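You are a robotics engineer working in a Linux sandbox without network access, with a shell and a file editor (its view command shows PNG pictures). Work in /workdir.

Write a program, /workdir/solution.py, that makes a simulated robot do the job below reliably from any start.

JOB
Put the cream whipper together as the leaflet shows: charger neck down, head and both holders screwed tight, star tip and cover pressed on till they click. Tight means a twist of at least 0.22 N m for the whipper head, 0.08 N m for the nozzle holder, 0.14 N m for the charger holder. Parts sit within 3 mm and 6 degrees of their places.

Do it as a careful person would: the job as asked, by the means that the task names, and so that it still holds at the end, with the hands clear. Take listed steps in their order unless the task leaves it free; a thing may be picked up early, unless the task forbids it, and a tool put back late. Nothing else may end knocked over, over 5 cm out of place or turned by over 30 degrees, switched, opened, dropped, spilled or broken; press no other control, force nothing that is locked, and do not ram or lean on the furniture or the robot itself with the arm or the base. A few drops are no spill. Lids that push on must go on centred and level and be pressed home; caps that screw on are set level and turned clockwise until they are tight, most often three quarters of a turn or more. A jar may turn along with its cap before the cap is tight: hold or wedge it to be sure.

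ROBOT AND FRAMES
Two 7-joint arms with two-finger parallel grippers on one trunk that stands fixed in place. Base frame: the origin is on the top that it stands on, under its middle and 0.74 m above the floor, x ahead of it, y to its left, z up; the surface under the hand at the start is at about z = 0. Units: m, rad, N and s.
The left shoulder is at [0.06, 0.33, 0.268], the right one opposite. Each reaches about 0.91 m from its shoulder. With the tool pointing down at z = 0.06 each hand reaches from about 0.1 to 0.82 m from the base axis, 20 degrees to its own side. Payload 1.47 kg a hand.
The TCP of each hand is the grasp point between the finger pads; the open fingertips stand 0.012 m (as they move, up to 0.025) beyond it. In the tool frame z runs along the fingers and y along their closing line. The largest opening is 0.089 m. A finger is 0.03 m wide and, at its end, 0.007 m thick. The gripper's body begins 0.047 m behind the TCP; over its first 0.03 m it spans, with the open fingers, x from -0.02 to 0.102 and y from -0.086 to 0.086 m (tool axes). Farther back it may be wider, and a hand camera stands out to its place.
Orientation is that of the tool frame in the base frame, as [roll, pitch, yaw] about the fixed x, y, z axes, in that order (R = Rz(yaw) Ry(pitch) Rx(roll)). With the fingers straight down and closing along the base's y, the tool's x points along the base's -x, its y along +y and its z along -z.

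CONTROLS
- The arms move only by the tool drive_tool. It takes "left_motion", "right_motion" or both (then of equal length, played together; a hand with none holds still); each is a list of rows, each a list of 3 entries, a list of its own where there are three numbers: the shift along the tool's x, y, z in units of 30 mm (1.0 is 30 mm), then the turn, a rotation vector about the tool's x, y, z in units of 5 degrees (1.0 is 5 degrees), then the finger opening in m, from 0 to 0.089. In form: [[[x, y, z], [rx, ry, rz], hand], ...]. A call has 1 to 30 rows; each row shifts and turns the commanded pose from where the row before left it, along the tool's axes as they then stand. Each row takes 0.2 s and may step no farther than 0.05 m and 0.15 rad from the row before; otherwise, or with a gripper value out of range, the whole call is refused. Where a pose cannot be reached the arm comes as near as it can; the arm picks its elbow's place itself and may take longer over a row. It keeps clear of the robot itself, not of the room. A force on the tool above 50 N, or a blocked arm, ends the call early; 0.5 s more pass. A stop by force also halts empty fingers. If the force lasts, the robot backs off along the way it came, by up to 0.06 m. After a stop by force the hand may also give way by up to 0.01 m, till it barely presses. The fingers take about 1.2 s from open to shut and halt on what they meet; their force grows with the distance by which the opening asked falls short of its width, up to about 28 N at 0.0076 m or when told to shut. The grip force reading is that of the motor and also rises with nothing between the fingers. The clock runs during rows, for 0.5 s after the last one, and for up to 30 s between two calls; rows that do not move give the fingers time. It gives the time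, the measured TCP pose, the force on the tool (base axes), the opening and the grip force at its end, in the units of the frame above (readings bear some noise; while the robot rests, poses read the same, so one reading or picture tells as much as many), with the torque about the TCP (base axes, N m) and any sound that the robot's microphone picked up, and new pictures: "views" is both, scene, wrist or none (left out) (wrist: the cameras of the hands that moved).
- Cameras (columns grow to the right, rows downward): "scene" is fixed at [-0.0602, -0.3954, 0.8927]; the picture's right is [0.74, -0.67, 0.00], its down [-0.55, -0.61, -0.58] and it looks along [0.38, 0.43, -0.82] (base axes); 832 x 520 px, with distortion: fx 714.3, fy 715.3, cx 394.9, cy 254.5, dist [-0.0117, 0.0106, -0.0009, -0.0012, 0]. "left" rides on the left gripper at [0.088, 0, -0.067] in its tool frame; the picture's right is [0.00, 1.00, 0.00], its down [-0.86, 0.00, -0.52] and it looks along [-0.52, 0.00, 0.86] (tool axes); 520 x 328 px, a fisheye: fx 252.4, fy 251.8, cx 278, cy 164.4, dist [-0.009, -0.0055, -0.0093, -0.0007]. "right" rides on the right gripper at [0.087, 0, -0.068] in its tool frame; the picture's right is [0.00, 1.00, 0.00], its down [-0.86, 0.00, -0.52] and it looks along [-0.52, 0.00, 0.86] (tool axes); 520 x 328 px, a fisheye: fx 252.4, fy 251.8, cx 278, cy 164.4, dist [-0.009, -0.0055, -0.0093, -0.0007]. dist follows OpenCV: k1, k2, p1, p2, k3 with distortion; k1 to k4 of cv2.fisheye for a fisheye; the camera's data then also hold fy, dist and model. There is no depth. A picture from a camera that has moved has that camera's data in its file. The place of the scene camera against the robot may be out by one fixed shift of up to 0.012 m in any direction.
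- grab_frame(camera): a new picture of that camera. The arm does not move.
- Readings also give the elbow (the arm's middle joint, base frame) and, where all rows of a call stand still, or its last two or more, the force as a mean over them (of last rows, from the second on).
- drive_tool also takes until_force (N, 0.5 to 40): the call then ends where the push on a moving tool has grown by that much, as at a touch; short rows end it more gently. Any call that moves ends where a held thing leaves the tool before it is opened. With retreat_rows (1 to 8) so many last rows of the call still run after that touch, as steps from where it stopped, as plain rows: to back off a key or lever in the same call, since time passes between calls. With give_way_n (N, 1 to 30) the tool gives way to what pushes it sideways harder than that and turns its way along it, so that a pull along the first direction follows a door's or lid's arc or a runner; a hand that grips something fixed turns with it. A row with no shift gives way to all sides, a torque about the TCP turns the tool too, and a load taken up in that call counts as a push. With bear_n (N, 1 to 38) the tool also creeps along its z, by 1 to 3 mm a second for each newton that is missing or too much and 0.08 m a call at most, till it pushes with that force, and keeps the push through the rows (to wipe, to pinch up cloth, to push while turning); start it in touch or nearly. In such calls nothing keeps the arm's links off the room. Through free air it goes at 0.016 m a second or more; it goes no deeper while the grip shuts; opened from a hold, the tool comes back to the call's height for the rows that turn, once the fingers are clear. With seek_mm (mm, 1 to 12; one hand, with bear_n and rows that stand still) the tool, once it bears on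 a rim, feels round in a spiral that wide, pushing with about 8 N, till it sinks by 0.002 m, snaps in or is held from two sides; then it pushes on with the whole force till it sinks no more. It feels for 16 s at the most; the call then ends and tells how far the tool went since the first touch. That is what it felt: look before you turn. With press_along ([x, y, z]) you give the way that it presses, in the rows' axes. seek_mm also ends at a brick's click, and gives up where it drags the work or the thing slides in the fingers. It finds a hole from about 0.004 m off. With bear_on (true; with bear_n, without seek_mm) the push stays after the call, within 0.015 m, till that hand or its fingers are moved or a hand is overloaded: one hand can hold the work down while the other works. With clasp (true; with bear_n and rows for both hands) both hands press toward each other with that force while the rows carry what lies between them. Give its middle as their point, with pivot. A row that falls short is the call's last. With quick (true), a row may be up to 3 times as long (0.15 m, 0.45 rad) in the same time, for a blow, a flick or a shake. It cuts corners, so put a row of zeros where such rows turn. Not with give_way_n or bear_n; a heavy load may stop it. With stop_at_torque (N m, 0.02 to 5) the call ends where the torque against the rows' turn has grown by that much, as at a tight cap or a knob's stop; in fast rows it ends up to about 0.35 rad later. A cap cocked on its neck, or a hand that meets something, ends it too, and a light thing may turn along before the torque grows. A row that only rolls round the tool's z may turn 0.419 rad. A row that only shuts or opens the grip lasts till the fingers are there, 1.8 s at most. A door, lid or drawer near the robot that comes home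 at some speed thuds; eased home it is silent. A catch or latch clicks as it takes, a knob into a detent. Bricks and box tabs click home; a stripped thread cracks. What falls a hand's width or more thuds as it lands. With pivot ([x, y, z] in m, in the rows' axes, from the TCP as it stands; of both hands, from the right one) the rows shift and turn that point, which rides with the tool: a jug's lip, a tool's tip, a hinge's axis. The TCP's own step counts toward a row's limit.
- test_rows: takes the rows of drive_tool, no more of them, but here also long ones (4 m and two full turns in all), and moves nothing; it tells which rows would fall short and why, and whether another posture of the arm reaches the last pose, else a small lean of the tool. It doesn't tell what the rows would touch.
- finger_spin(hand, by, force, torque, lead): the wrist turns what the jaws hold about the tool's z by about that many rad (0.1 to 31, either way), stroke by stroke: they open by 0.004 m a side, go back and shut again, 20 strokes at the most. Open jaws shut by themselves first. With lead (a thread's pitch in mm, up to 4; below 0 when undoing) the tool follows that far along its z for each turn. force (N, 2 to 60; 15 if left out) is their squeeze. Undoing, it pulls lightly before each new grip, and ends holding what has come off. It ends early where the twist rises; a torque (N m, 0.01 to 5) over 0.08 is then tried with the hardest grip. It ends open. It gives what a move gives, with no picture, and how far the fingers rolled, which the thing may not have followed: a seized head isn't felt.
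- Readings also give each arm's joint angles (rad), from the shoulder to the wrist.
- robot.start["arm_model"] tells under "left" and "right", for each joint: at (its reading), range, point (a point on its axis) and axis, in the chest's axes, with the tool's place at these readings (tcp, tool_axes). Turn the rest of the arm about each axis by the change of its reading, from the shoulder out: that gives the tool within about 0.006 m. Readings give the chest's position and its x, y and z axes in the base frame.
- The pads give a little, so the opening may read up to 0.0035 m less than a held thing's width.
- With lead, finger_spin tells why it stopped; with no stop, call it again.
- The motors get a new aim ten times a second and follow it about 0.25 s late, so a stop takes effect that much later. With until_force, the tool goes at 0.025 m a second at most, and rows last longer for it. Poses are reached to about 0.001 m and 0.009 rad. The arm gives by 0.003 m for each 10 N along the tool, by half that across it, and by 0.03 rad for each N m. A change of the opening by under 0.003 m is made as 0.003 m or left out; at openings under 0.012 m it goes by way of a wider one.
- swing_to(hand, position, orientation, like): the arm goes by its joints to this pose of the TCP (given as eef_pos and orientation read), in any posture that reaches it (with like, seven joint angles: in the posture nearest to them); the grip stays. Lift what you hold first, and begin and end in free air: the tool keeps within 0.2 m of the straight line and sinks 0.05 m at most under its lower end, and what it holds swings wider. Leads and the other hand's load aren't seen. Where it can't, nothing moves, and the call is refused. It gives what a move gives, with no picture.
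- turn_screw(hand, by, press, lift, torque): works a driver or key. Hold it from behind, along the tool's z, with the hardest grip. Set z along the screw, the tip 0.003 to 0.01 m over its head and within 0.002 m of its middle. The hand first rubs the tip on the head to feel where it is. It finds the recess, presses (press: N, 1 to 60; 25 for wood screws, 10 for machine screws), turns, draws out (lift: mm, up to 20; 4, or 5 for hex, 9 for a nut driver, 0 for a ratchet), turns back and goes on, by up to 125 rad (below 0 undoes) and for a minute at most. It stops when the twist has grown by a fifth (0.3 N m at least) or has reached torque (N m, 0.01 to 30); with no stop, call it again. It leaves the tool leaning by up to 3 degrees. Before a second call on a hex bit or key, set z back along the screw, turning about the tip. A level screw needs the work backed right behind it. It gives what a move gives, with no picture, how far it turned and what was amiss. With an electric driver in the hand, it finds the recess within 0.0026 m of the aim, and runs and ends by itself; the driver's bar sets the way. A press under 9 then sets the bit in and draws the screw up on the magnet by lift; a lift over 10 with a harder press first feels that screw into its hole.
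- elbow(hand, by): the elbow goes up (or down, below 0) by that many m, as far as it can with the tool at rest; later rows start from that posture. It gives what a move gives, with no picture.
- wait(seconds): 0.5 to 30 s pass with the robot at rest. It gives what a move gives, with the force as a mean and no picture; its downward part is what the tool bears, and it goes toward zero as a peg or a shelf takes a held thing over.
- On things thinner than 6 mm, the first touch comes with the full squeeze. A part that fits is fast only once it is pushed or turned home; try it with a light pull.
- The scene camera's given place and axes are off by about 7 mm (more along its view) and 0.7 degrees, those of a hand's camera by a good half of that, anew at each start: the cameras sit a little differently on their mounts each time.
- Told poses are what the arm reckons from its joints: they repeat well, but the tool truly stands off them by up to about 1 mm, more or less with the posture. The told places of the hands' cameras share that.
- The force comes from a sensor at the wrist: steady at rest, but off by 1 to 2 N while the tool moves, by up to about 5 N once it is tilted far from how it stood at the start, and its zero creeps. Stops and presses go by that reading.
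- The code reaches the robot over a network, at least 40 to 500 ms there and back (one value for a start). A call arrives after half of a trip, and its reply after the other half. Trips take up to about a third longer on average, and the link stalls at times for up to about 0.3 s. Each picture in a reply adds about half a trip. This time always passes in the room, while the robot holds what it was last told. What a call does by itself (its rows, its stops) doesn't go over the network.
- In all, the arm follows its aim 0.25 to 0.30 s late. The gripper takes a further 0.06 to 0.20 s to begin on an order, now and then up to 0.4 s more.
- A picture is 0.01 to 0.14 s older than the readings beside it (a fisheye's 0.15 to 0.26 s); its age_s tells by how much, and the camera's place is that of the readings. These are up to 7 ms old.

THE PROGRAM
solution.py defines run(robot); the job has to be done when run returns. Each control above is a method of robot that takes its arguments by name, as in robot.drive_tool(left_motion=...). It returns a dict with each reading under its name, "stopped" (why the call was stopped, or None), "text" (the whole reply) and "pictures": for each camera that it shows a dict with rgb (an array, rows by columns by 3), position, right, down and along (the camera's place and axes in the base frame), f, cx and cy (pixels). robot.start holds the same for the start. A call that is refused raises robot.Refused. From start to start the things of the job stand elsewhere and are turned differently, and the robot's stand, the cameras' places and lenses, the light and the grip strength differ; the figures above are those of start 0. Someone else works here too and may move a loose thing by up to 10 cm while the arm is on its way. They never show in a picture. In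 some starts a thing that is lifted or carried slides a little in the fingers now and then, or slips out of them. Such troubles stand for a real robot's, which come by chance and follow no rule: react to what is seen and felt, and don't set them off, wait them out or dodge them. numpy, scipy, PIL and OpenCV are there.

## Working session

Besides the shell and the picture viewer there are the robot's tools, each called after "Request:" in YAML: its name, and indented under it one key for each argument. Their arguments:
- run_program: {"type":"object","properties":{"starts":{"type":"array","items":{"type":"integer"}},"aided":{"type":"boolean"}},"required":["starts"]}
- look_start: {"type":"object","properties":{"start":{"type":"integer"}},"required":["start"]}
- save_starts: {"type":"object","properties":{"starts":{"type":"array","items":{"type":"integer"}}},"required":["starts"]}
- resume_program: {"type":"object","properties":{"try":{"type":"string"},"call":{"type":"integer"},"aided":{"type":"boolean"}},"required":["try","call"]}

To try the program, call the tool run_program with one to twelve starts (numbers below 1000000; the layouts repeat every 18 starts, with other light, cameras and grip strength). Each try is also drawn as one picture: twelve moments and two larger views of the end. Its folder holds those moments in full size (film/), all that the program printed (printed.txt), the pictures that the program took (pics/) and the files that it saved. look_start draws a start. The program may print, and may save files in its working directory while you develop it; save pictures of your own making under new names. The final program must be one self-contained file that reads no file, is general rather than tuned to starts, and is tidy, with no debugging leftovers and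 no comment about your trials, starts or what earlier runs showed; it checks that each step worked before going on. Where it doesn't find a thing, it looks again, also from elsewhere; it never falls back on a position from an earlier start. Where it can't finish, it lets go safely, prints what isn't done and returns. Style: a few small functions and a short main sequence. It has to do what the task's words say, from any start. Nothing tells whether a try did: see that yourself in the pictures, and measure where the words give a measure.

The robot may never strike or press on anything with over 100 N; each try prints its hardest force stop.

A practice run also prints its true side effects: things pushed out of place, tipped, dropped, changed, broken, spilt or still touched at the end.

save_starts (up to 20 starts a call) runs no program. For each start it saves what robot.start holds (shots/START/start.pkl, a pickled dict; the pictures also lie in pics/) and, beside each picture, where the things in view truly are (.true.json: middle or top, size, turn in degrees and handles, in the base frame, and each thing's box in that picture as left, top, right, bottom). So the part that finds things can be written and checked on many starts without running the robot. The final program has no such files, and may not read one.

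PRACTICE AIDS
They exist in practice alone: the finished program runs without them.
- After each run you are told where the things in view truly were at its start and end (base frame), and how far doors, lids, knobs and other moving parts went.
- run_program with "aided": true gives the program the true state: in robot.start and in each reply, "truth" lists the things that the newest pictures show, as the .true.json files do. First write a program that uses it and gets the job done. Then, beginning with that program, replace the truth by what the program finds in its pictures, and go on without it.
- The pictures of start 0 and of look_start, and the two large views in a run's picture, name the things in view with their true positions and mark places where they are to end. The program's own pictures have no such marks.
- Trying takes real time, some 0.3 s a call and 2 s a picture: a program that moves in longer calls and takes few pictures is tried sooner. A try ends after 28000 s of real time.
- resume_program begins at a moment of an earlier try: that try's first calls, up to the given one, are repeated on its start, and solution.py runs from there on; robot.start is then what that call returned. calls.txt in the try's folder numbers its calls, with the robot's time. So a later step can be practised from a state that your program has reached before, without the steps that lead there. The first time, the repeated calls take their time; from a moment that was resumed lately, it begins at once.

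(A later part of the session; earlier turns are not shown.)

```bash
cd /workdir && ls && wc -l src/*.py && cat src/g_steps.py
```

```text
D.pkl
D2.pkl
__pycache__
armdef.py
build.sh
cal0.py
cam0.pkl
col.pkl
col.py
data.py
dev.py
devrun.py
ex1.py
ex2.py
exp.py
fake.py
found.pkl
furn.pkl
geo.py
gt.pkl
gt.py
gt0.pkl
kin.py
lg.sh
lib0.py
o1.txt
o2.txt
pics
plan_test.py
probe1.py
prof.json
prof.py
rec.py
runs
shots
solution.py
src
src_ctx4
src_ctx5
src_ctx6
src_ctx7
src_ctx8
start0
sub.py
survey_exp.py
t1.py
t10.py
t11.py
t12.py
t13.py
t14.py
t15.py
t16.py
t17.py
t18.py
t19.py
t2.py
t20.py
t21.py
t22.py
t23.py
t24.py
t25.py
t3.py
t30.py
t31.py
t32.py
t33.py
t34.py
t35.py
t4.py
t5.py
t6.py
t7.py
t8.py
t9.py
v
whip.py
xcell.py
  231 src/a_geometry.py
   77 src/b_shapes.py
  190 src/c_vision.py
  193 src/cc_search.py
  275 src/d_arms.py
  163 src/e_tracking.py
  235 src/f_handling.py
  408 src/g_steps.py
 1772 total


# ---------------------------------------------------------------- the steps

# In the whipper's frame, in mm: the part's axis, the height where it is let go and that of its seat.
# Then the twist that makes it tight, whether it clicks home, the opening of the fingers that press it,
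# and the tilt that the pressing or screwing sets right.
Step = collections.namedtuple("Step", "name x rest seat twist clicks opening tilt", defaults=(0, False, 0, 0.21))
STEPS = [Step("sleeve", 0, 88, 11.7, opening=53.5),
         Step("measuring tube", 0, 82.6, 82.6),
         Step("gasket", 0, 132, 120, opening=36, tilt=0.42),
         Step("head", 0, 113, 107, twist=0.22, tilt=0.31),
         Step("piston", NOZZLE_PORT, 140, 140),
         Step("nozzle holder", NOZZLE_PORT, 160, 154, twist=0.08, tilt=0.31),
         Step("charger", CHARGER_PORT, 140, 140),
         Step("charger holder", CHARGER_PORT, 153, 147, twist=0.14, tilt=0.31),
         Step("star tip", NOZZLE_PORT, 190.4, 184, clicks=True),
         Step("cover", NOZZLE_PORT, 197.5, 196, clicks=True)]
# How parts may come to rest askew: above the height where they are let go, in mm, and their tilt.
ASKEW = {"sleeve": [], "measuring tube": [], "head": [], "gasket": [(-6, 0.28)], "star tip": [(2, 0.17), (2, 0.4), (1, 0.6)]}
FREE_THREAD = rad(870)


def proud(cell, step):
    """By how many mm the part stands above its seat."""
    return cell.seats[step.name][2, 3] / MM - step.seat


def inspect(cell, step, views):
    """See whether the part sits on the whipper, and how high. If it is askew it counts as loose, if unseen as lost."""
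    believed = cell.parts.get(step.name)
    cell.mount(step.name, None)
    whipper, slack = cell.whipper, FREE * [0.2, 0.2, 0.3, 0.15, 0.15, 0.3]
    poses = [mm(step.x, 0, z) for z in np.arange(step.seat, step.rest + 9, 4)]
    poses += [mm(step.x, 0, step.rest + lift, turn(tilt * side)) for side in heading(rad(np.arange(0, 360, 45)))
              for lift, tilt in ASKEW.get(step.name, [(2, 0.17)])]
    starts = [PARTS[step.name].at(whipper.pose @ pose) for pose in poses] + [believed] * bool(believed)
    part = best_of([(fit(views, {part: slack}, cell.things, reaches=(5, 3, 2))[0] + 0.6 * part.axis[2], part) for part in starts])[1]
    score = fit(views, {part: slack, whipper: LEVEL * 0.2}, cell.furniture, reaches=(3, 2), drift=0.3 * MM)[0]
    if step.name == "head" and score > SEEN:
        cell.face(part.pose)
    (x, y, z), tilt = (inv(whipper.pose) @ part.pose)[:3, 3] / MM, norm(part.axis[:2])
    if score > SEEN + 0.02 and np.hypot(x - step.x, y) < 4 and z < step.rest + 5 and tilt < step.tilt:
        cell.mount(step.name, mm(step.x, 0, z + (step.name == "gasket") * 19 * tilt))
    else:
        note(cell, step.name, score, part)


def check(cell, step, views):
    inspect(cell, step, views)
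    if step.name not in cell.seats:
        raise Trouble(f"the {step.name} does not sit right")


def register(arm, views):
    """Set the other hand's picture right by this hand's fingers, which it shows, and find the whipper in both pictures."""
    side, fingers = views[1], Thing("fingers", arm.hand.solids[:8:4], arm.pose)
    fit([side], {fingers: 0 * FREE}, [*arm.carried, arm.cell.whipper], reaches=(8, 4, 2), drift=2 * MM)
    ray = unit(arm.carried[0].centre - side.eye)
    side.offset -= ray * (side.offset @ ray)
    sight(arm.cell, views, arm.cell.whipper, arm.carried)


def gauge(arm, views):
    """Set right how far the whipper is from the other hand's camera, which only this hand's picture tells."""
    def fitted(along):
        shift, pair = along * MM * unit((whipper.centre - views[1].eye) * [1, 1, 0]), [copy.copy(view) for view in views]
        thing, pair[1].offset = whipper.at(shifted(whipper.pose, shift)), views[1].offset + shift
        fit(pair, {thing: NUDGE}, arm.carried, reaches=(3, 2), drift=[0.1 * MM, 0.5 * MM])
        own, side = [(matches([view], thing, arm.carried) - 0.2).sum() for view in pair]
        return own + 0.5 * side - 0.05 * along ** 2, thing.pose, pair[1].offset

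    whipper = arm.cell.whipper
    _, whipper.pose, views[1].offset = best_of(map(fitted, range(-6, 7, 2)))


def find_in_hand(arm, views):
    """The load where the pictures show it. It counts as sitting the way it was grasped, unless it has clearly slid or turned."""
    def fitted(part, slack):
        fit(views, {part: slack}, arm.cell.things, reaches=(4, 2), axes=axes)
        return (matches(views, part, arm.cell.things) - 0.2).sum(), part

    axes, grip = axes_from(Z, arm.pose[:3, 1]), place(arm.pose, 0.015 * Z[None])[0]
    firm, slid = FREE * ([[0.3, 0.3, 0.3, 0.15, 0.1, 0.3]] * 2 if arm.load.name in SQUAT else
                         [[0.05, 0.07, 0.1, 0.005, 0.005, 0], [0.05, 0.2, 0.2, 0.15, 0.005, 0]])
    grasped, closing = fitted(arm.load.at(arm.pose @ arm.grasped), firm), axes[:, 0]
    best = best_of([grasped, fitted(arm.carried[0], slid)])
    for _ in range(4):
        part = best[1]
        slides = [*np.outer([3, 6, 10], [*part.axis * MM, 0, 0, 0]), *np.outer([0.1, 0.2, 0.35], [0, 0, 0, *closing]),
                  *np.outer([3, 6], [*np.cross(closing, part.axis) * MM, 0, 0, 0])]
        other = best_of([fitted(part.at(twisted(part.pose, sign * slide, grip)), slid) for slide in slides for sign in (1, -1)])
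        if other[0] < 1.05 * best[0] + 1:
            break
        best = other
    part = best[1] if best[0] > 1.2 * grasped[0] + 4 else grasped[1]
    loose = {part: firm, arm.cell.whipper: NUDGE}
    if min(fit(views, loose, arm.cell.furniture, reaches=(3, 2), drift=[0.3 * MM, 0.5 * MM], axes=axes)) < SEEN - 0.12:
        raise Trouble(f"the {arm.load.name} is not made out over the whipper")
    return part


def line_up(arm, step, height):
    """Bring the load upright over its place, with its lower end at that height. Returns by how much the other camera is off."""
    cell, offset = arm.cell, 0
    for tries in range(7):
        views = [arm.look(), arm.other.look(offset)]
        if not arm.holding:
            raise Trouble(f"the {step.name} slipped out of the fingers")
        if not tries:
            register(arm, views)
        gauge(arm, views)
        part, offset = find_in_hand(arm, views), views[1].offset
        arm.load = part.at(inv(arm.pose) @ part.pose)
        error = (cell.whipper.pose @ mm(step.x, 0, height))[:3, 3] - part.pose[:3, 3]
        if norm(error[:2]) < (0.5 + 0.15 * tries) * MM and abs(error[2]) < 3 * MM and part.axis[2] > np.cos(rad(1 + 0.4 * tries)):
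            return offset
        goal = twisted(arm.pose, np.r_[error, np.cross(part.axis, Z)] * (1 if tries < 2 else 0.6), part.pose[:3, 3])
        if clearance(place(goal, arm.hand.surface), arm.obstacles()) < MM:
            break
        arm.line(goal)
    raise Trouble(f"the {step.name} cannot be lined up")


def lower(arm, step):
    """Lower the load into its place, dabbing round about if it may have landed on a rim. Returns whether it went down."""
    def above():
        return (arm.carried[0].pose[2, 3] - arm.cell.whipper.pose[2, 3]) / MM - step.rest

    def dab(aside):
        if depths:
            arm.line(shifted(arm.pose, max(max(depths) + 1.5 - above(), 2.5) * MM * Z))
            arm.line(shifted(start, aside * MM + (arm.pose - start)[2, 3] * Z))
        for _ in range(2):
            arm.line(shifted(arm.pose, -(above() + 2) * MM * Z), step=1.5 * MM, until_force=3)
            if above() < 4.5:
                break
        return above()

    start, depths = arm.pose, []
    asides = [0 * Z, *1.4 * heading(rad([0, 180, 90, 270])), *2.6 * heading(rad([45, 225, 135, 315, 0, 180, 90, 270]))]
    for aside in asides:
        depths.append(dab(aside))
        if min(depths) < (1.3 if step.name in ("nozzle holder", "star tip") else 4.5) or min(depths) < min(max(depths) - 1.5, 4.5):
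            break
    return min(depths) < 4.5 and (depths[-1] < min(depths) + 0.7 or dab(asides[np.argmin(depths)]) < 4.5)


def push(arm, most, enough):
    """Push straight down, giving way to side forces, till `enough` says so or the force is the most allowed; then ease off."""
    def nudge(down):
        arm.drive([((force * [0.1, 0.1, 0] - down * Z) * MM @ arm.pose[:3, :3], 0 * Z)])
        return arm.reading("ft_force") - free

    free, force = arm.reading("ft_force"), 0 * Z
    for _ in range(60):
        if force[2] < most and not enough(force[2]):
            force = nudge(1.5)
    for _ in range(8):
        if force[2] > 2:
            force = nudge(-0.2 * force[2] - 0.2)


def awkwardness(cell):
    """For each heading of the head, how hard it is for the arm near the star tip to come at the nozzle from its free side."""
    arm = min(cell.arms, key=lambda arm: norm(arm.points[0] - cell.parts.get("star tip", cell.whipper).centre))
    tools = cell.whipper.pose @ SPINS @ mm(NOZZLE_PORT, 0, 200, turn(-rad(70) * Y) @ DOWN)
    strain = np.min([arm.reach(tools @ roll, [*cell.room, *cell.things])[1] for roll in SPINS[::12]], 0)
    return ndimage.uniform_filter1d(np.minimum(strain, 5), 5, mode="wrap")


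def put_on(cell, step):
    """Fetch the part, line it up over its place, lower it and let go."""
    if step.name in cell.seats:
        return
    costs = awkwardness(cell) if step.name == "head" else 0
    arm = next((arm for arm in cell.arms if arm.load), None) or fetch(cell, step.name, cell.whipper.pose @ mm(step.x, 0, step.rest) @ SPINS)
    below = norm(cell.whipper.surface[:, :2] - [step.x * MM, 0], axis=1) < arm.load.solids[0][0].radius + 4 * MM
    hover = cell.whipper.surface[below, 2].max() / MM + 7
    tools = cell.whipper.pose @ mm(step.x, 0, step.rest) @ SPINS @ inv(arm.load.pose)
    room = room_for(tools, arm.reading("opening") / MM, 7, cell.things, 3 * MM)
    costs += np.where(room >= room.max() - MM, 0.3 * arm.reach(tools, [*cell.room, *cell.things])[1], np.inf)
    arm.other.park()
    arm.go(shifted(tools, (hover + 15 - step.rest) * MM * Z), costs, 3 * MM)
    watch(arm, (cell.whipper.pose @ mm(step.x, 0, hover))[:3, 3])
    for _ in range(2):
        offset = line_up(arm, step, hover)
        if lower(arm, step):
            break
        arm.line(shifted(arm.pose, ((hover + 5) * MM - arm.carried[0].pose[2, 3]) * Z), step=0.008)
    else:
        raise Trouble(f"the {step.name} does not go down into its place")
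    if step.name == "head":
        cell.face(arm.carried[0].pose)
    if step.clicks:
        push(arm, 15, lambda force: cell.clicked)
    release(arm)
    check(cell, step, [arm.look(), arm.other.look(offset)])


def roomy(arm, tools):
    """Which of the tool poses leave the fingers as much room about the whipper as any."""
    room = room_for(tools, arm.opening / MM, 0, [arm.cell.whipper, arm.other.hand], 7 * MM)
    return room >= room.max() - 0.5 * MM


def come_over(arm, step, height, opening):
    """Bring the hand, pointing down, over the part. Returns the tool pose with the fingertips at that height on the part."""
    cell, holds = arm.cell, SPINS @ frame((height + fingertip(opening)) * Z, DOWN)
    tools = cell.piece(step.name).pose @ holds
    arm.rise()
    arm.grip(opening)
    above = shifted(tools, (cell.whipper.surface[:, 2].max() + 0.012 - cell.seats[step.name][2, 3] - height) * Z)
    costs = np.abs(arm.roll(arm.reach(above, arm.obstacles())[0]) + WRIST - np.pi / 2)
    chosen = arm.go(above, np.where(roomy(arm, tools), costs, np.inf), 4 * MM)
    sight(cell, [arm.look()], cell.whipper)
    return cell.piece(step.name).pose @ holds[chosen]


def press_home(cell, step):
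    """Press the part down with the fingertips if it has not gone home by itself."""
    if proud(cell, step) < 2.5 and (cell.clicked or not step.clicks):
        return
    cell.park()
    arm, top = cell.nearest_arm(cell.whipper.centre), PARTS[step.name].solids[0][0].height
    descend(arm, come_over(arm, step, top + 4 * MM, step.opening * MM), step.name)
    home = cell.whipper.pose[2, 3] + (step.seat + 1.5) * MM + top + fingertip(step.opening * MM)
    push(arm, 37, lambda force: cell.clicked if step.clicks else force > 10 and arm.pose[2, 3] < home)
    arm.rise()
    check(cell, step, look_round(cell, cell.piece(step.name)))
    if proud(cell, step) > 2.5 or step.clicks and not cell.clicked:
        raise Trouble(f"the {step.name} has not gone home")


@contextlib.contextmanager
def bottle_held(cell):
    """One hand holds the bottle from the side, between sleeve and shoulder. Gives the other arm."""
    holds = mm(0, 0, 82, turn(rad(np.arange(0, 360, 5))[:, None] * Z) @ turn(rad(90.5) * Y) @ DOWN) @ frame(-0.015 * Z)
    things, back = [*cell.room, *cell.things], frame(-0.06 * Z)
    tools = cell.whipper.pose @ holds
    room = np.min([clearance(place(tools @ frame(-way * Z), gripper(70).surface), things) for way in (0, 0.03, 0.06)], 0)
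    above, costs = frame(cell.whipper.pose[:3, 3] + 0.17 * Z, DOWN)[None], []
    for arm in cell.arms:
        worker = arm.other.body(arm.other.reach(above, things)[0][0])
        postures, strains = zip(*[arm.reach(goals, things) for goals in (tools, tools @ back)])
        crowding = 30 * (0.16 - clearance(arm.links(postures[1])[:, 8:31], [worker], 0.16))
        costs.append(np.where(room > 5 * MM, np.max(strains, 0) + crowding, np.inf))
    side = np.min(costs, 1).argmin()
    arm = cell.arms[side]
    cell.park()
    arm.grip(0.07)
    hold = holds[arm.go(tools @ back, costs[side], 4 * MM)]
    sight(cell, [arm.look()], cell.whipper)
    tool = cell.whipper.pose @ hold
    try:
        arm.line(tool @ back)
        descend(arm, tool, "bottle")
        arm.grip(0.044)
        if not arm.holding:
            raise Trouble("the fingers did not close on the bottle")
        yield arm.other
    finally:
        arm.grip(0.07)
        arm.line(tool @ back)


def rolls(angle, most):
    """Rows that turn the tool about its axis."""
    count = int(abs(angle) / most) + 1
    return [(0 * Z, angle / count * Z)] * count


def creep(arm, tight, zero):
    """Turn on in small steps while the twist stays up. Returns whether it has got well beyond `tight`."""
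    twists = []
    while arm.roll(arm.posture) < WRIST + 0.3 and len(twists) < 25 and (len(twists) < 5 or np.mean(twists[-3:]) > 0.075):
        arm.drive([(0 * Z, rad(1) * Z)] * 2)
        twists.append(arm.reading("ft_torque")[2] - zero)
        if len(twists) > 1 and np.mean(twists[-3:]) > tight * (1.7 if len(twists) < 16 else 1.35):
            return True
    return False


def wind_on(arm, tight, zero):
    """Turn the grip clockwise as far as the wrist goes, briskly only while the thread's end is far. Returns whether it is tight."""
    cell = arm.cell
    for _ in range(6):
        way = WRIST - arm.roll(arm.posture)
        if way < 0.2:
            break
        brisk = cell.free_thread > 0.4
        way = min(way, cell.free_thread if brisk else 2.5)
        cell.free_thread -= way
        if (arm.drive(rolls(way, 0.4 if brisk else rad(5)), bear_n=3, stop_at_torque=0.1 + 0.05 * brisk)
                or arm.reading("ft_torque")[2] - zero > 0.09):
            cell.free_thread = 0
            if creep(arm, tight, zero):
                return True
    return False


def stroke(arm, step):
    """Grip the part, turn it on and let go. Returns whether it is tight."""
    cell, zero, before, opening = arm.cell, arm.reading("ft_torque")[2], arm.pose, arm.opening
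    try:
        arm.grip(0)
        if not arm.holding:
            raise Trouble(f"the {step.name} is not between the fingers")
        return wind_on(arm, step.twist, zero)
    finally:
        part = arm.pose @ inv(before) @ cell.piece(step.name).pose
        cell.mount(step.name, mm(step.x, 0, max((part[2, 3] - cell.whipper.pose[2, 3]) / MM, step.seat)))
        if step.name == "head":
            cell.face(part)
        arm.grip(opening)


def wind_back(arm, step):
    """Turn the open hand back as far as there is room for the fingers, lifting them over the head's lever."""
    angles = np.arange(-WRIST - arm.roll(arm.posture), 0.2, rad(10))
    tools = arm.pose @ frame(axes=turn(angles[:, None] * Z))
    chosen, lift = roomy(arm, tools).argmax(), [(-0.028 * Z, 0 * Z), (0 * Z, 0 * Z)] * (step.name == "head")
    arm.drive(lift + rolls(angles[chosen], 0.4))
    if lift:
        descend(arm, tools[chosen], step.name)


def screw_tight(cell, step):
    """Screw the part down, stroke by stroke, while the other hand holds the bottle. A first grip sets it upright."""
    width, _, _, top = bands(step.name)[0]
    with bottle_held(cell) as arm:
        descend(arm, come_over(arm, step, top - 0.01, width + 0.018), step.name)
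        arm.grip(0)
        arm.grip(width + 0.018)
        for _ in range(8):
            wind_back(arm, step)
            if tight := stroke(arm, step):
                break
        arm.rise()
    cell.park()
    check(cell, step, look_round(cell, cell.piece(step.name)))
    if not tight or proud(cell, step) > 2.5:
        raise Trouble(f"the {step.name} is not screwed home")


def take_stock(cell, step, tries):
    """After trouble: get the hands clear, and see where the whipper is and whether the part is on it."""
    for arm in cell.arms:
        if not arm.holding:
            arm.load = None
        arm.rise()
    cell.park()
    views = locate(cell, "bottle")
    if loaded := [arm for arm in cell.arms if arm.load]:
        if cell.tried_hold:
            put_down(loaded[0])
        cell.tried_hold = not cell.tried_hold
    elif step.name not in cell.parts or cell.parts[step.name].pose[2, 3] > 0.08:
        inspect(cell, step, views)


def fit_part(cell, step):
    """Do one step of the leaflet, trying again if it goes wrong."""
    cell.clicked, cell.free_thread = False, FREE_THREAD
    for arm in cell.arms:
        arm.barred = []
    for tries in cell.attempts(8):
        try:
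            if tries:
                take_stock(cell, step, tries)
            put_on(cell, step)
            (screw_tight if step.twist else press_home)(cell, step)
            return cell.mount(step.name, mm(step.x, 0, step.seat))
        except Trouble as trouble:
            print(f"Trouble with the {step.name}: {trouble}.")
    raise Trouble(f"the {step.name} could not be fitted")


def get_bearings(cell):
    """Find the furniture and the parts, and have a close look at the bottle."""
    for tries in range(3):
        with contextlib.suppress(Trouble):
            survey(cell, again=tries > 0)
            return locate(cell, "bottle")
    raise Trouble("the work place is not made out")


def clear_hands(cell):
    for arm in cell.arms:
        with contextlib.suppress(Trouble):
            if arm.load and arm.holding:
                put_down(arm)
    for arm in [*sorted(cell.arms, key=lambda arm: -arm.pose[2, 3])] * 2:
        with contextlib.suppress(Trouble):
            arm.park()


def run(robot):
    cell, left_to_do = Cell(robot), list(STEPS)
    try:
        get_bearings(cell)
        while left_to_do:
            fit_part(cell, left_to_do[0])
            left_to_do.pop(0)
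        print("The whipper is put together.")
    except Trouble as trouble:
        print(f"Stopped, since {trouble}. Not fitted: {', '.join(step.name for step in left_to_do)}.")
    clear_hands(cell)
```

```bash
cd /workdir && cat src/d_arms.py
```

```text
# ---------------------------------------------------------------- the arms

OPEN = 0.089
DOWN = np.diag([-1.0, 1, -1])
REST = np.array([0.6, -0.2, 0, 2, 0, 1.4, 0])
SEEDS = REST + [[0, 0, 0, 0, 0, 0, -2], [0] * 7, [0, 0, 0, 0, 0, 0, 2], [0, 0, 0.5, 0, 1, 0, 0], [0, 0, -0.5, 0, -1, 0, 0]]
STIFFNESS = np.array([0.7, 1, 1, 0.3, 1, 0.3, 0])
STRIDE = 1 / np.array([0.8, 0.6, 0.8, 0.6, 0.8, 0.8, 2])
LINK_RADIUS = 0.05
# The middle line of an arm, which swerves aside at its joints: a joint, and steps from it along the seven axes in mm.
SPINE = np.array([(1, 0, 65, 0, 0, 0, 0, 0), (1, 0, 65, 130, 0, 0, 0, 0), (1, 0, 0, 140, 0, 0, 0, 0), (3, 0, 0, 0, 0, 0, 0, 0),
                  (3, 0, 0, 0, -70, 0, 0, 0), (4, 0, 0, 0, -65, -250, 0, 0), (4, 0, 0, 0, 0, -250, 0, 0), (4, 0, 0, 0, 0, -140, 0, 0),
                  (4, 0, 0, 0, 0, -70, -48, 0), (4, 0, 0, 0, 0, 0, -48, 0), (4, 0, 0, 0, 0, 0, 0, 0), (6, 0, 0, 0, 0, 0, 0, -100),
                  (6, 0, 0, 0, 0, 0, 0, -10)])
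CRUISE = 0.095
WRIST = 2.6


def clearance(points, things, within=0.03):
    """For each set of points, how near it comes to the things."""
    return np.min([thing.gap(points, within).min(-1) for thing in things], 0)


class Arm:
    """One arm with its gripper and camera.

    `load` is what it holds, placed in the tool's frame, and `grasped` is the pose in that frame at which it was taken.
    `barred` lists postures that have given trouble.
    """

    def __init__(self, cell, side):
        start = cell.robot.start
        model, chest = start["arm_model"][side], np.array(start["chest position"])
        self.cell, self.side, self.opening, self.load, self.grasped, self.barred = cell, side, OPEN, None, HERE, []
        self.zero, self.limits = np.array(model["at"]), np.array(model["range"]).T
        self.points, self.axes = model["point"] + chest, unit(np.array(model["axis"]))
        self.tcp = frame(model["tcp"] + chest, Rotation.from_matrix(np.array(model["tool_axes"]).T).as_matrix())
        self.camera, self.outward = Camera(start["pictures"][side], self.pose), np.sign(self.points[0, 1])
        self.home = frame((0.22, self.outward * 0.52, 0.35), turn(self.outward * rad(90) * Z) @ DOWN)
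        self.parked = self.body(self.reach(self.home[None], [TRUNK])[0][0])

    def reading(self, name):
        return np.array(self.cell.state[f"{self.side}_{name}"])

    @property
    def pose(self):
        return frame(self.reading("eef_pos"), Rotation.from_euler("xyz", self.reading("orientation")).as_matrix())

    @property
    def posture(self):
        return self.reading("joint angles")

    @property
    def hand(self):
        return gripper(round(self.reading("opening") / MM)).at(self.pose)

    def roll(self, posture):
        """How far the wrist is turned clockwise, as seen from the arm."""
        return -self.outward * posture[..., 6]

    def body(self, posture):
        return Thing("arm", [(Balls(self.links(posture[None])[0], LINK_RADIUS), HERE)])

    def chain(self, postures):
        """The tool's poses, and the joints' places and axes."""
        poses, points, axes = np.tile(HERE, (len(postures), 1, 1)), [], []
        for angles, point, axis in zip((postures - self.zero).T, self.points, self.axes):
            points.append(place(poses, point[None])[:, 0])
            axes.append(poses[:, :3, :3] @ axis)
            poses = poses @ frame(point) @ frame(axes=turn(angles[:, None] * axis)) @ frame(-point)
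        return poses @ self.tcp, np.stack(points, 1), np.stack(axes, 1)

    def links(self, postures):
        """Centres of spheres that fill the arm, from the shoulder to the wrist."""
        _, joints, axes = self.chain(postures)
        bends = joints[:, SPINE[:, 0]] - self.outward * MM * SPINE[:, 1:] @ axes
        return ndimage.zoom(np.eye(len(SPINE)), (37 / len(SPINE), 1), order=1) @ bends

    def leeway(self, postures, things):
        """For each posture, how far the arm keeps from the things, and its wrist and hand from its shoulder."""
        links = self.links(postures)
        far_end = np.concatenate([links[:, 24:], place(self.chain(postures)[0], np.array([(0, 0, -0.11), (0.05, 0, -0.09)]))], 1)
        own = norm(links[:, :8, None] - far_end[:, None], axis=-1).min((1, 2), initial=1) - LINK_RADIUS + 0.02
        return np.minimum(clearance(links[:, 8:], things, 0.1), own) - LINK_RADIUS

    def solve(self, goals, postures, rest=REST, ease=25):
        """Postures that reach the goals, found from the given ones and eased toward rest, and whether they do."""
        for step in range(ease + 12):
            tools, points, axes = self.chain(postures)
            error = np.c_[goals[..., :3, 3] - tools[:, :3, 3],
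                          0.3 * Rotation.from_matrix(goals[..., :3, :3] @ tools[:, :3, :3].swapaxes(1, 2)).as_rotvec()]
            rates = np.concatenate([np.cross(axes, tools[:, None, :3, 3] - points), 0.3 * axes], 2)
            pull = (rest - postures) * STIFFNESS * 0.2 * (step < ease)
            left = error - np.einsum("nj,njk->nk", pull, rates)
            move = pull + (rates @ np.linalg.solve(rates.swapaxes(1, 2) @ rates + 1e-4 * np.eye(6), left[..., None]))[..., 0]
            move /= np.maximum(1, np.abs(move).max(1, keepdims=True) / 0.4)
            postures = np.clip(postures + move, self.limits[0] + 0.12, self.limits[1] - 0.12)
        return postures, norm(error, axis=1) < 0.3 * MM

    def from_barred(self, postures):
        return np.min([norm((postures - barred)[:, :6], axis=1) for barred in [*self.barred, np.inf]], 0)

    def reach(self, goals, things):
        """For each goal the easiest posture that keeps the links clear, and its strain; infinite if there is none."""
        postures, reached = self.solve(goals := np.repeat(goals, len(SEEDS), 0), np.tile(SEEDS, (len(goals) // len(SEEDS), 1)))
        clear = reached & (self.leeway(postures, things) > 0.015)
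        for swivel in (0.8, -0.8):
            if len(cramped := np.flatnonzero(reached & ~clear.reshape(-1, len(SEEDS)).any(1).repeat(len(SEEDS)))):
                rest = postures[cramped] + [0, 0, 2 * swivel, 0, 0, 0, 0]
                swivelled, done = self.solve(goals[cramped], postures[cramped], rest)
                clear[cramped] = done & (self.leeway(swivelled, things) > 0.015)
                postures[cramped[clear[cramped]]] = swivelled[clear[cramped]]
        near_limit = np.maximum(0.45 - np.minimum(postures - self.limits[0], self.limits[1] - postures), 0).sum(1)
        strain = norm((postures - REST) * STIFFNESS, axis=1) + 3 * near_limit + 5 * np.exp(-1.5 * self.from_barred(postures) ** 2)
        strain[~clear] = np.inf
        best = strain.reshape(-1, len(SEEDS)).argmin(1) + np.arange(0, len(goals), len(SEEDS))
        return postures[best], strain[best]

    def strain(self, tools, opening):
        """How hard it is to put the tool at these poses while the other arm is parked."""
        strain = self.reach(tools, [*self.cell.room, *self.cell.things, self.other.parked])[1]
        return np.where(clearance(place(tools, gripper(round(opening)).surface[::2]), [self.other.parked]) > 0.01, strain, np.inf)

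    @property
    def other(self):
        return next(arm for arm in self.cell.arms if arm is not self)

    @property
    def carried(self):
        return [self.load.at(self.pose @ self.load.pose)] if self.load else []

    @property
    def holding(self):
        return self.reading("opening") > self.opening + 2 * MM

    def obstacles(self):
        return [*self.cell.room, *self.cell.things, self.other.hand, self.other.body(self.other.posture), *self.other.carried]

    def outline(self):
        """Points on the hand and its load, in the tool's frame."""
        hand = gripper(round(self.reading("opening") / MM)).surface[::3]
        return np.vstack([hand, place(self.load.pose, self.load.surface[::3])]) if self.load else hand

    def call(self, control, **arguments):
        try:
            self.cell.state = getattr(self.cell.robot, control)(**arguments)
        except self.cell.robot.Refused as refusal:
            raise Refusal(f"the {self.side} arm refused: {refusal}")
        self.cell.clicked |= any(line.startswith("heard") and "snap" in line for line in self.cell.state["text"].splitlines())
        return self.cell.state["stopped"]

    def drive(self, rows, **options):
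        """Play rows of (shift, turn) in the tool's axes; returns why they were stopped, if they were."""
        rows = [[list(shift / 0.03), list(rotation / rad(5)), float(self.opening)] for shift, rotation in rows]
        return self.call("drive_tool", **{f"{self.side}_motion": rows}, **options)

    def line(self, goal, step=0.03, **options):
        """Move the tool straight to the goal; returns why it was stopped, if it was."""
        way = inv(self.pose) @ goal
        rotation = Rotation.from_matrix(way[:3, :3]).as_rotvec()
        count = int(max(min(norm(way[:3, 3]) / step, 29), norm(rotation) / 0.12)) + 1
        return self.drive([(way[:3, 3] @ turn(rotation * k / count) / count, rotation / count) for k in range(count)], **options)

    def grip(self, opening):
        opening = min(max(opening, 0), OPEN)
        if opening != self.opening:
            self.opening = opening
            self.drive([(0 * Z, 0 * Z)] * 2)

    def route(self, goal, effort):
        """Postures that lead to the goal posture through free air; none if there is no way."""
        ends, outline, things = np.array([self.posture, goal]), self.outline(), self.obstacles()

        def room(postures):
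            """For each posture: the hand's height, its distance from things, that of the links, and that from barred postures."""
            points = place(self.chain(postures)[0], outline)
            return np.c_[points[..., 2].min(1), clearance(points, things), self.leeway(postures, things), self.from_barred(postures)]

        least = np.minimum(room(ends).min(0) * [0.85, 0.7, 0.7, 0.7], [CRUISE - 0.012, 0.02, 0.025, 0.3])
        free = functools.cache(lambda a, b: (room(spread(stops[a], stops[b], 0.04)) > least).all())
        eased = [shifted(tool, up * Z - back * tool[:3, 2]) for up in (0, 0.04, 0.12) for back in (0, 0.05, 0.12)
                 for tool in self.chain(ends)[0]]
        hubs = [[swivel, -0.3, 0, 2.1, 0, 1.2, end[6]] for swivel in (-0.8, -0.2, 0.4, 1) for end in ends]
        stops, more = ends, np.vstack([self.solve(np.array(eased[2:]), np.tile(ends, (8, 1)), ease=0)[0], hubs])
        for _ in range(effort):
            stops = np.vstack([stops, more[(room(more) > least).all(1)]])
            lengths = norm(stops[:, None] - stops, axis=2) + 0.1
            while (onward := csgraph.dijkstra(lengths, indices=1, return_predecessors=True)[1])[0] >= 0:
                way = [0]
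                while way[-1] != 1 and free(way[-1], onward[way[-1]]):
                    way.append(onward[way[-1]])
                if way[-1] == 1:
                    return stops[way]
                lengths[way[-1], onward[way[-1]]] = lengths[onward[way[-1]], way[-1]] = np.inf
            more = np.clip(RNG.normal(RNG.choice(stops, 30), 0.35), self.limits[0] + 0.15, self.limits[1] - 0.15)
        return []

    def swing(self, postures):
        """Travel through the postures, in stages so short that the arm keeps to the checked way. Returns whether it did."""
        for a, b in itertools.pairwise(postures):
            count = int(np.abs((b - a) * STRIDE).max()) + 1
            for stage in a + (b - a) * np.arange(1, count + 1)[:, None] / count:
                tool = self.chain(stage[None])[0][0]
                try:
                    stopped = self.call("swing_to", hand=self.side, position=list(tool[:3, 3]), orientation=angles_of(tool),
                                        like=list(stage))
                except Refusal:
                    self.barred.append(stage)
                    return False
                if stopped:
                    self.barred += [stage] * ("blocked" in stopped)
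                    raise Trouble(stopped)
        return True

    def go(self, goals, costs=0, within=0.015):
        """Travel to the cheapest of the goals that is clear and in easy reach, and return its number."""
        costs, options = np.zeros(len(goals)) + costs, []
        order = np.argsort(costs)[:np.isfinite(costs).sum()]
        for batch in np.array_split(order, len(order) // 60 + 1):
            if len(options) > 5 and options[5][0] < costs[batch[0]] + 0.5:
                break
            batch = batch[clearance(place(goals[batch], self.outline()), self.obstacles()) > within]
            postures, strain = self.reach(goals[batch], self.obstacles())
            totals = costs[batch] + 0.3 * strain + 0.1 * strain ** 2 + 0.05 * norm(postures - self.posture, axis=1)
            found, options = sorted([*options, *zip(totals, batch, postures)]), []
            for option in found:
                if np.isfinite(option[0]) and all(norm((option[2] - other[2]) * STRIDE) > 0.8 for other in options):
                    options.append(option)
        for effort in (1, 4):
            for _, number, posture in options[:6]:
                if len(way := self.route(posture, effort)) and self.swing(way):
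                    return number
        self.barred += [posture for _, _, posture in options[:6]]
        raise Trouble(f"the {self.side} arm finds no free way")

    def raised(self, tool):
        """The tool pose moved up till the hand and its load are above all that lies about."""
        points = place(tool, self.outline())
        lifts = (max(CRUISE - points[:, 2].min(), 0) + np.arange(0, 0.13, 0.01))[:, None] * Z
        return shifted(tool, lifts[clearance(points + lifts[:, None], [TABLE, *self.cell.parts.values()], 0.015).argmax()])

    def rise(self):
        """Lift the hand clear of what lies about, unless the other hand is above it."""
        for _ in range(3):
            goal = self.raised(self.pose)
            way = place(self.pose, self.outline()) + spread(0 * Z, (goal - self.pose)[:3, 3], 0.01)[:, None]
            if norm(goal - self.pose) < 5 * MM or clearance(way, [self.other.hand]).min() < 4 * MM or not self.line(goal):
                return

    def park(self, first=True):
        """Go out of the way; after the other arm, if that one bars the way."""
        if norm(self.home - self.pose) > 0.05:
            self.rise()
            try:
                self.go(self.home[None])
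            except Trouble:
                if not first:
                    raise
                self.other.park(first=False)
                self.park(first=False)

    def look(self, offset=0):
        self.call("wait", seconds=0.5)
        picture = self.cell.robot.grab_frame(camera=self.side)["pictures"][self.side]
        return View(picture, self.camera, self.hand, self.other.hand, offset)

    def viewpoints(self, target, *options):
        """Tool poses that show the target, for all choices of (bearing, angle of height, distance, roll, aim)."""
        choices = grid(*options).reshape(-1, 5)
        bearing, height, distance, roll, aim = choices.T[..., None]
        axes = turn(bearing * Z) @ turn(-height * Y) @ np.array([-Y, Z, -X]).T @ turn(roll * Z) @ turn(-aim * X)
        back = heading(bearing[:, 0]) * np.cos(height) + Z * np.sin(height)
        return frame(target + distance * back, axes) @ inv(self.camera.mount), choices
```

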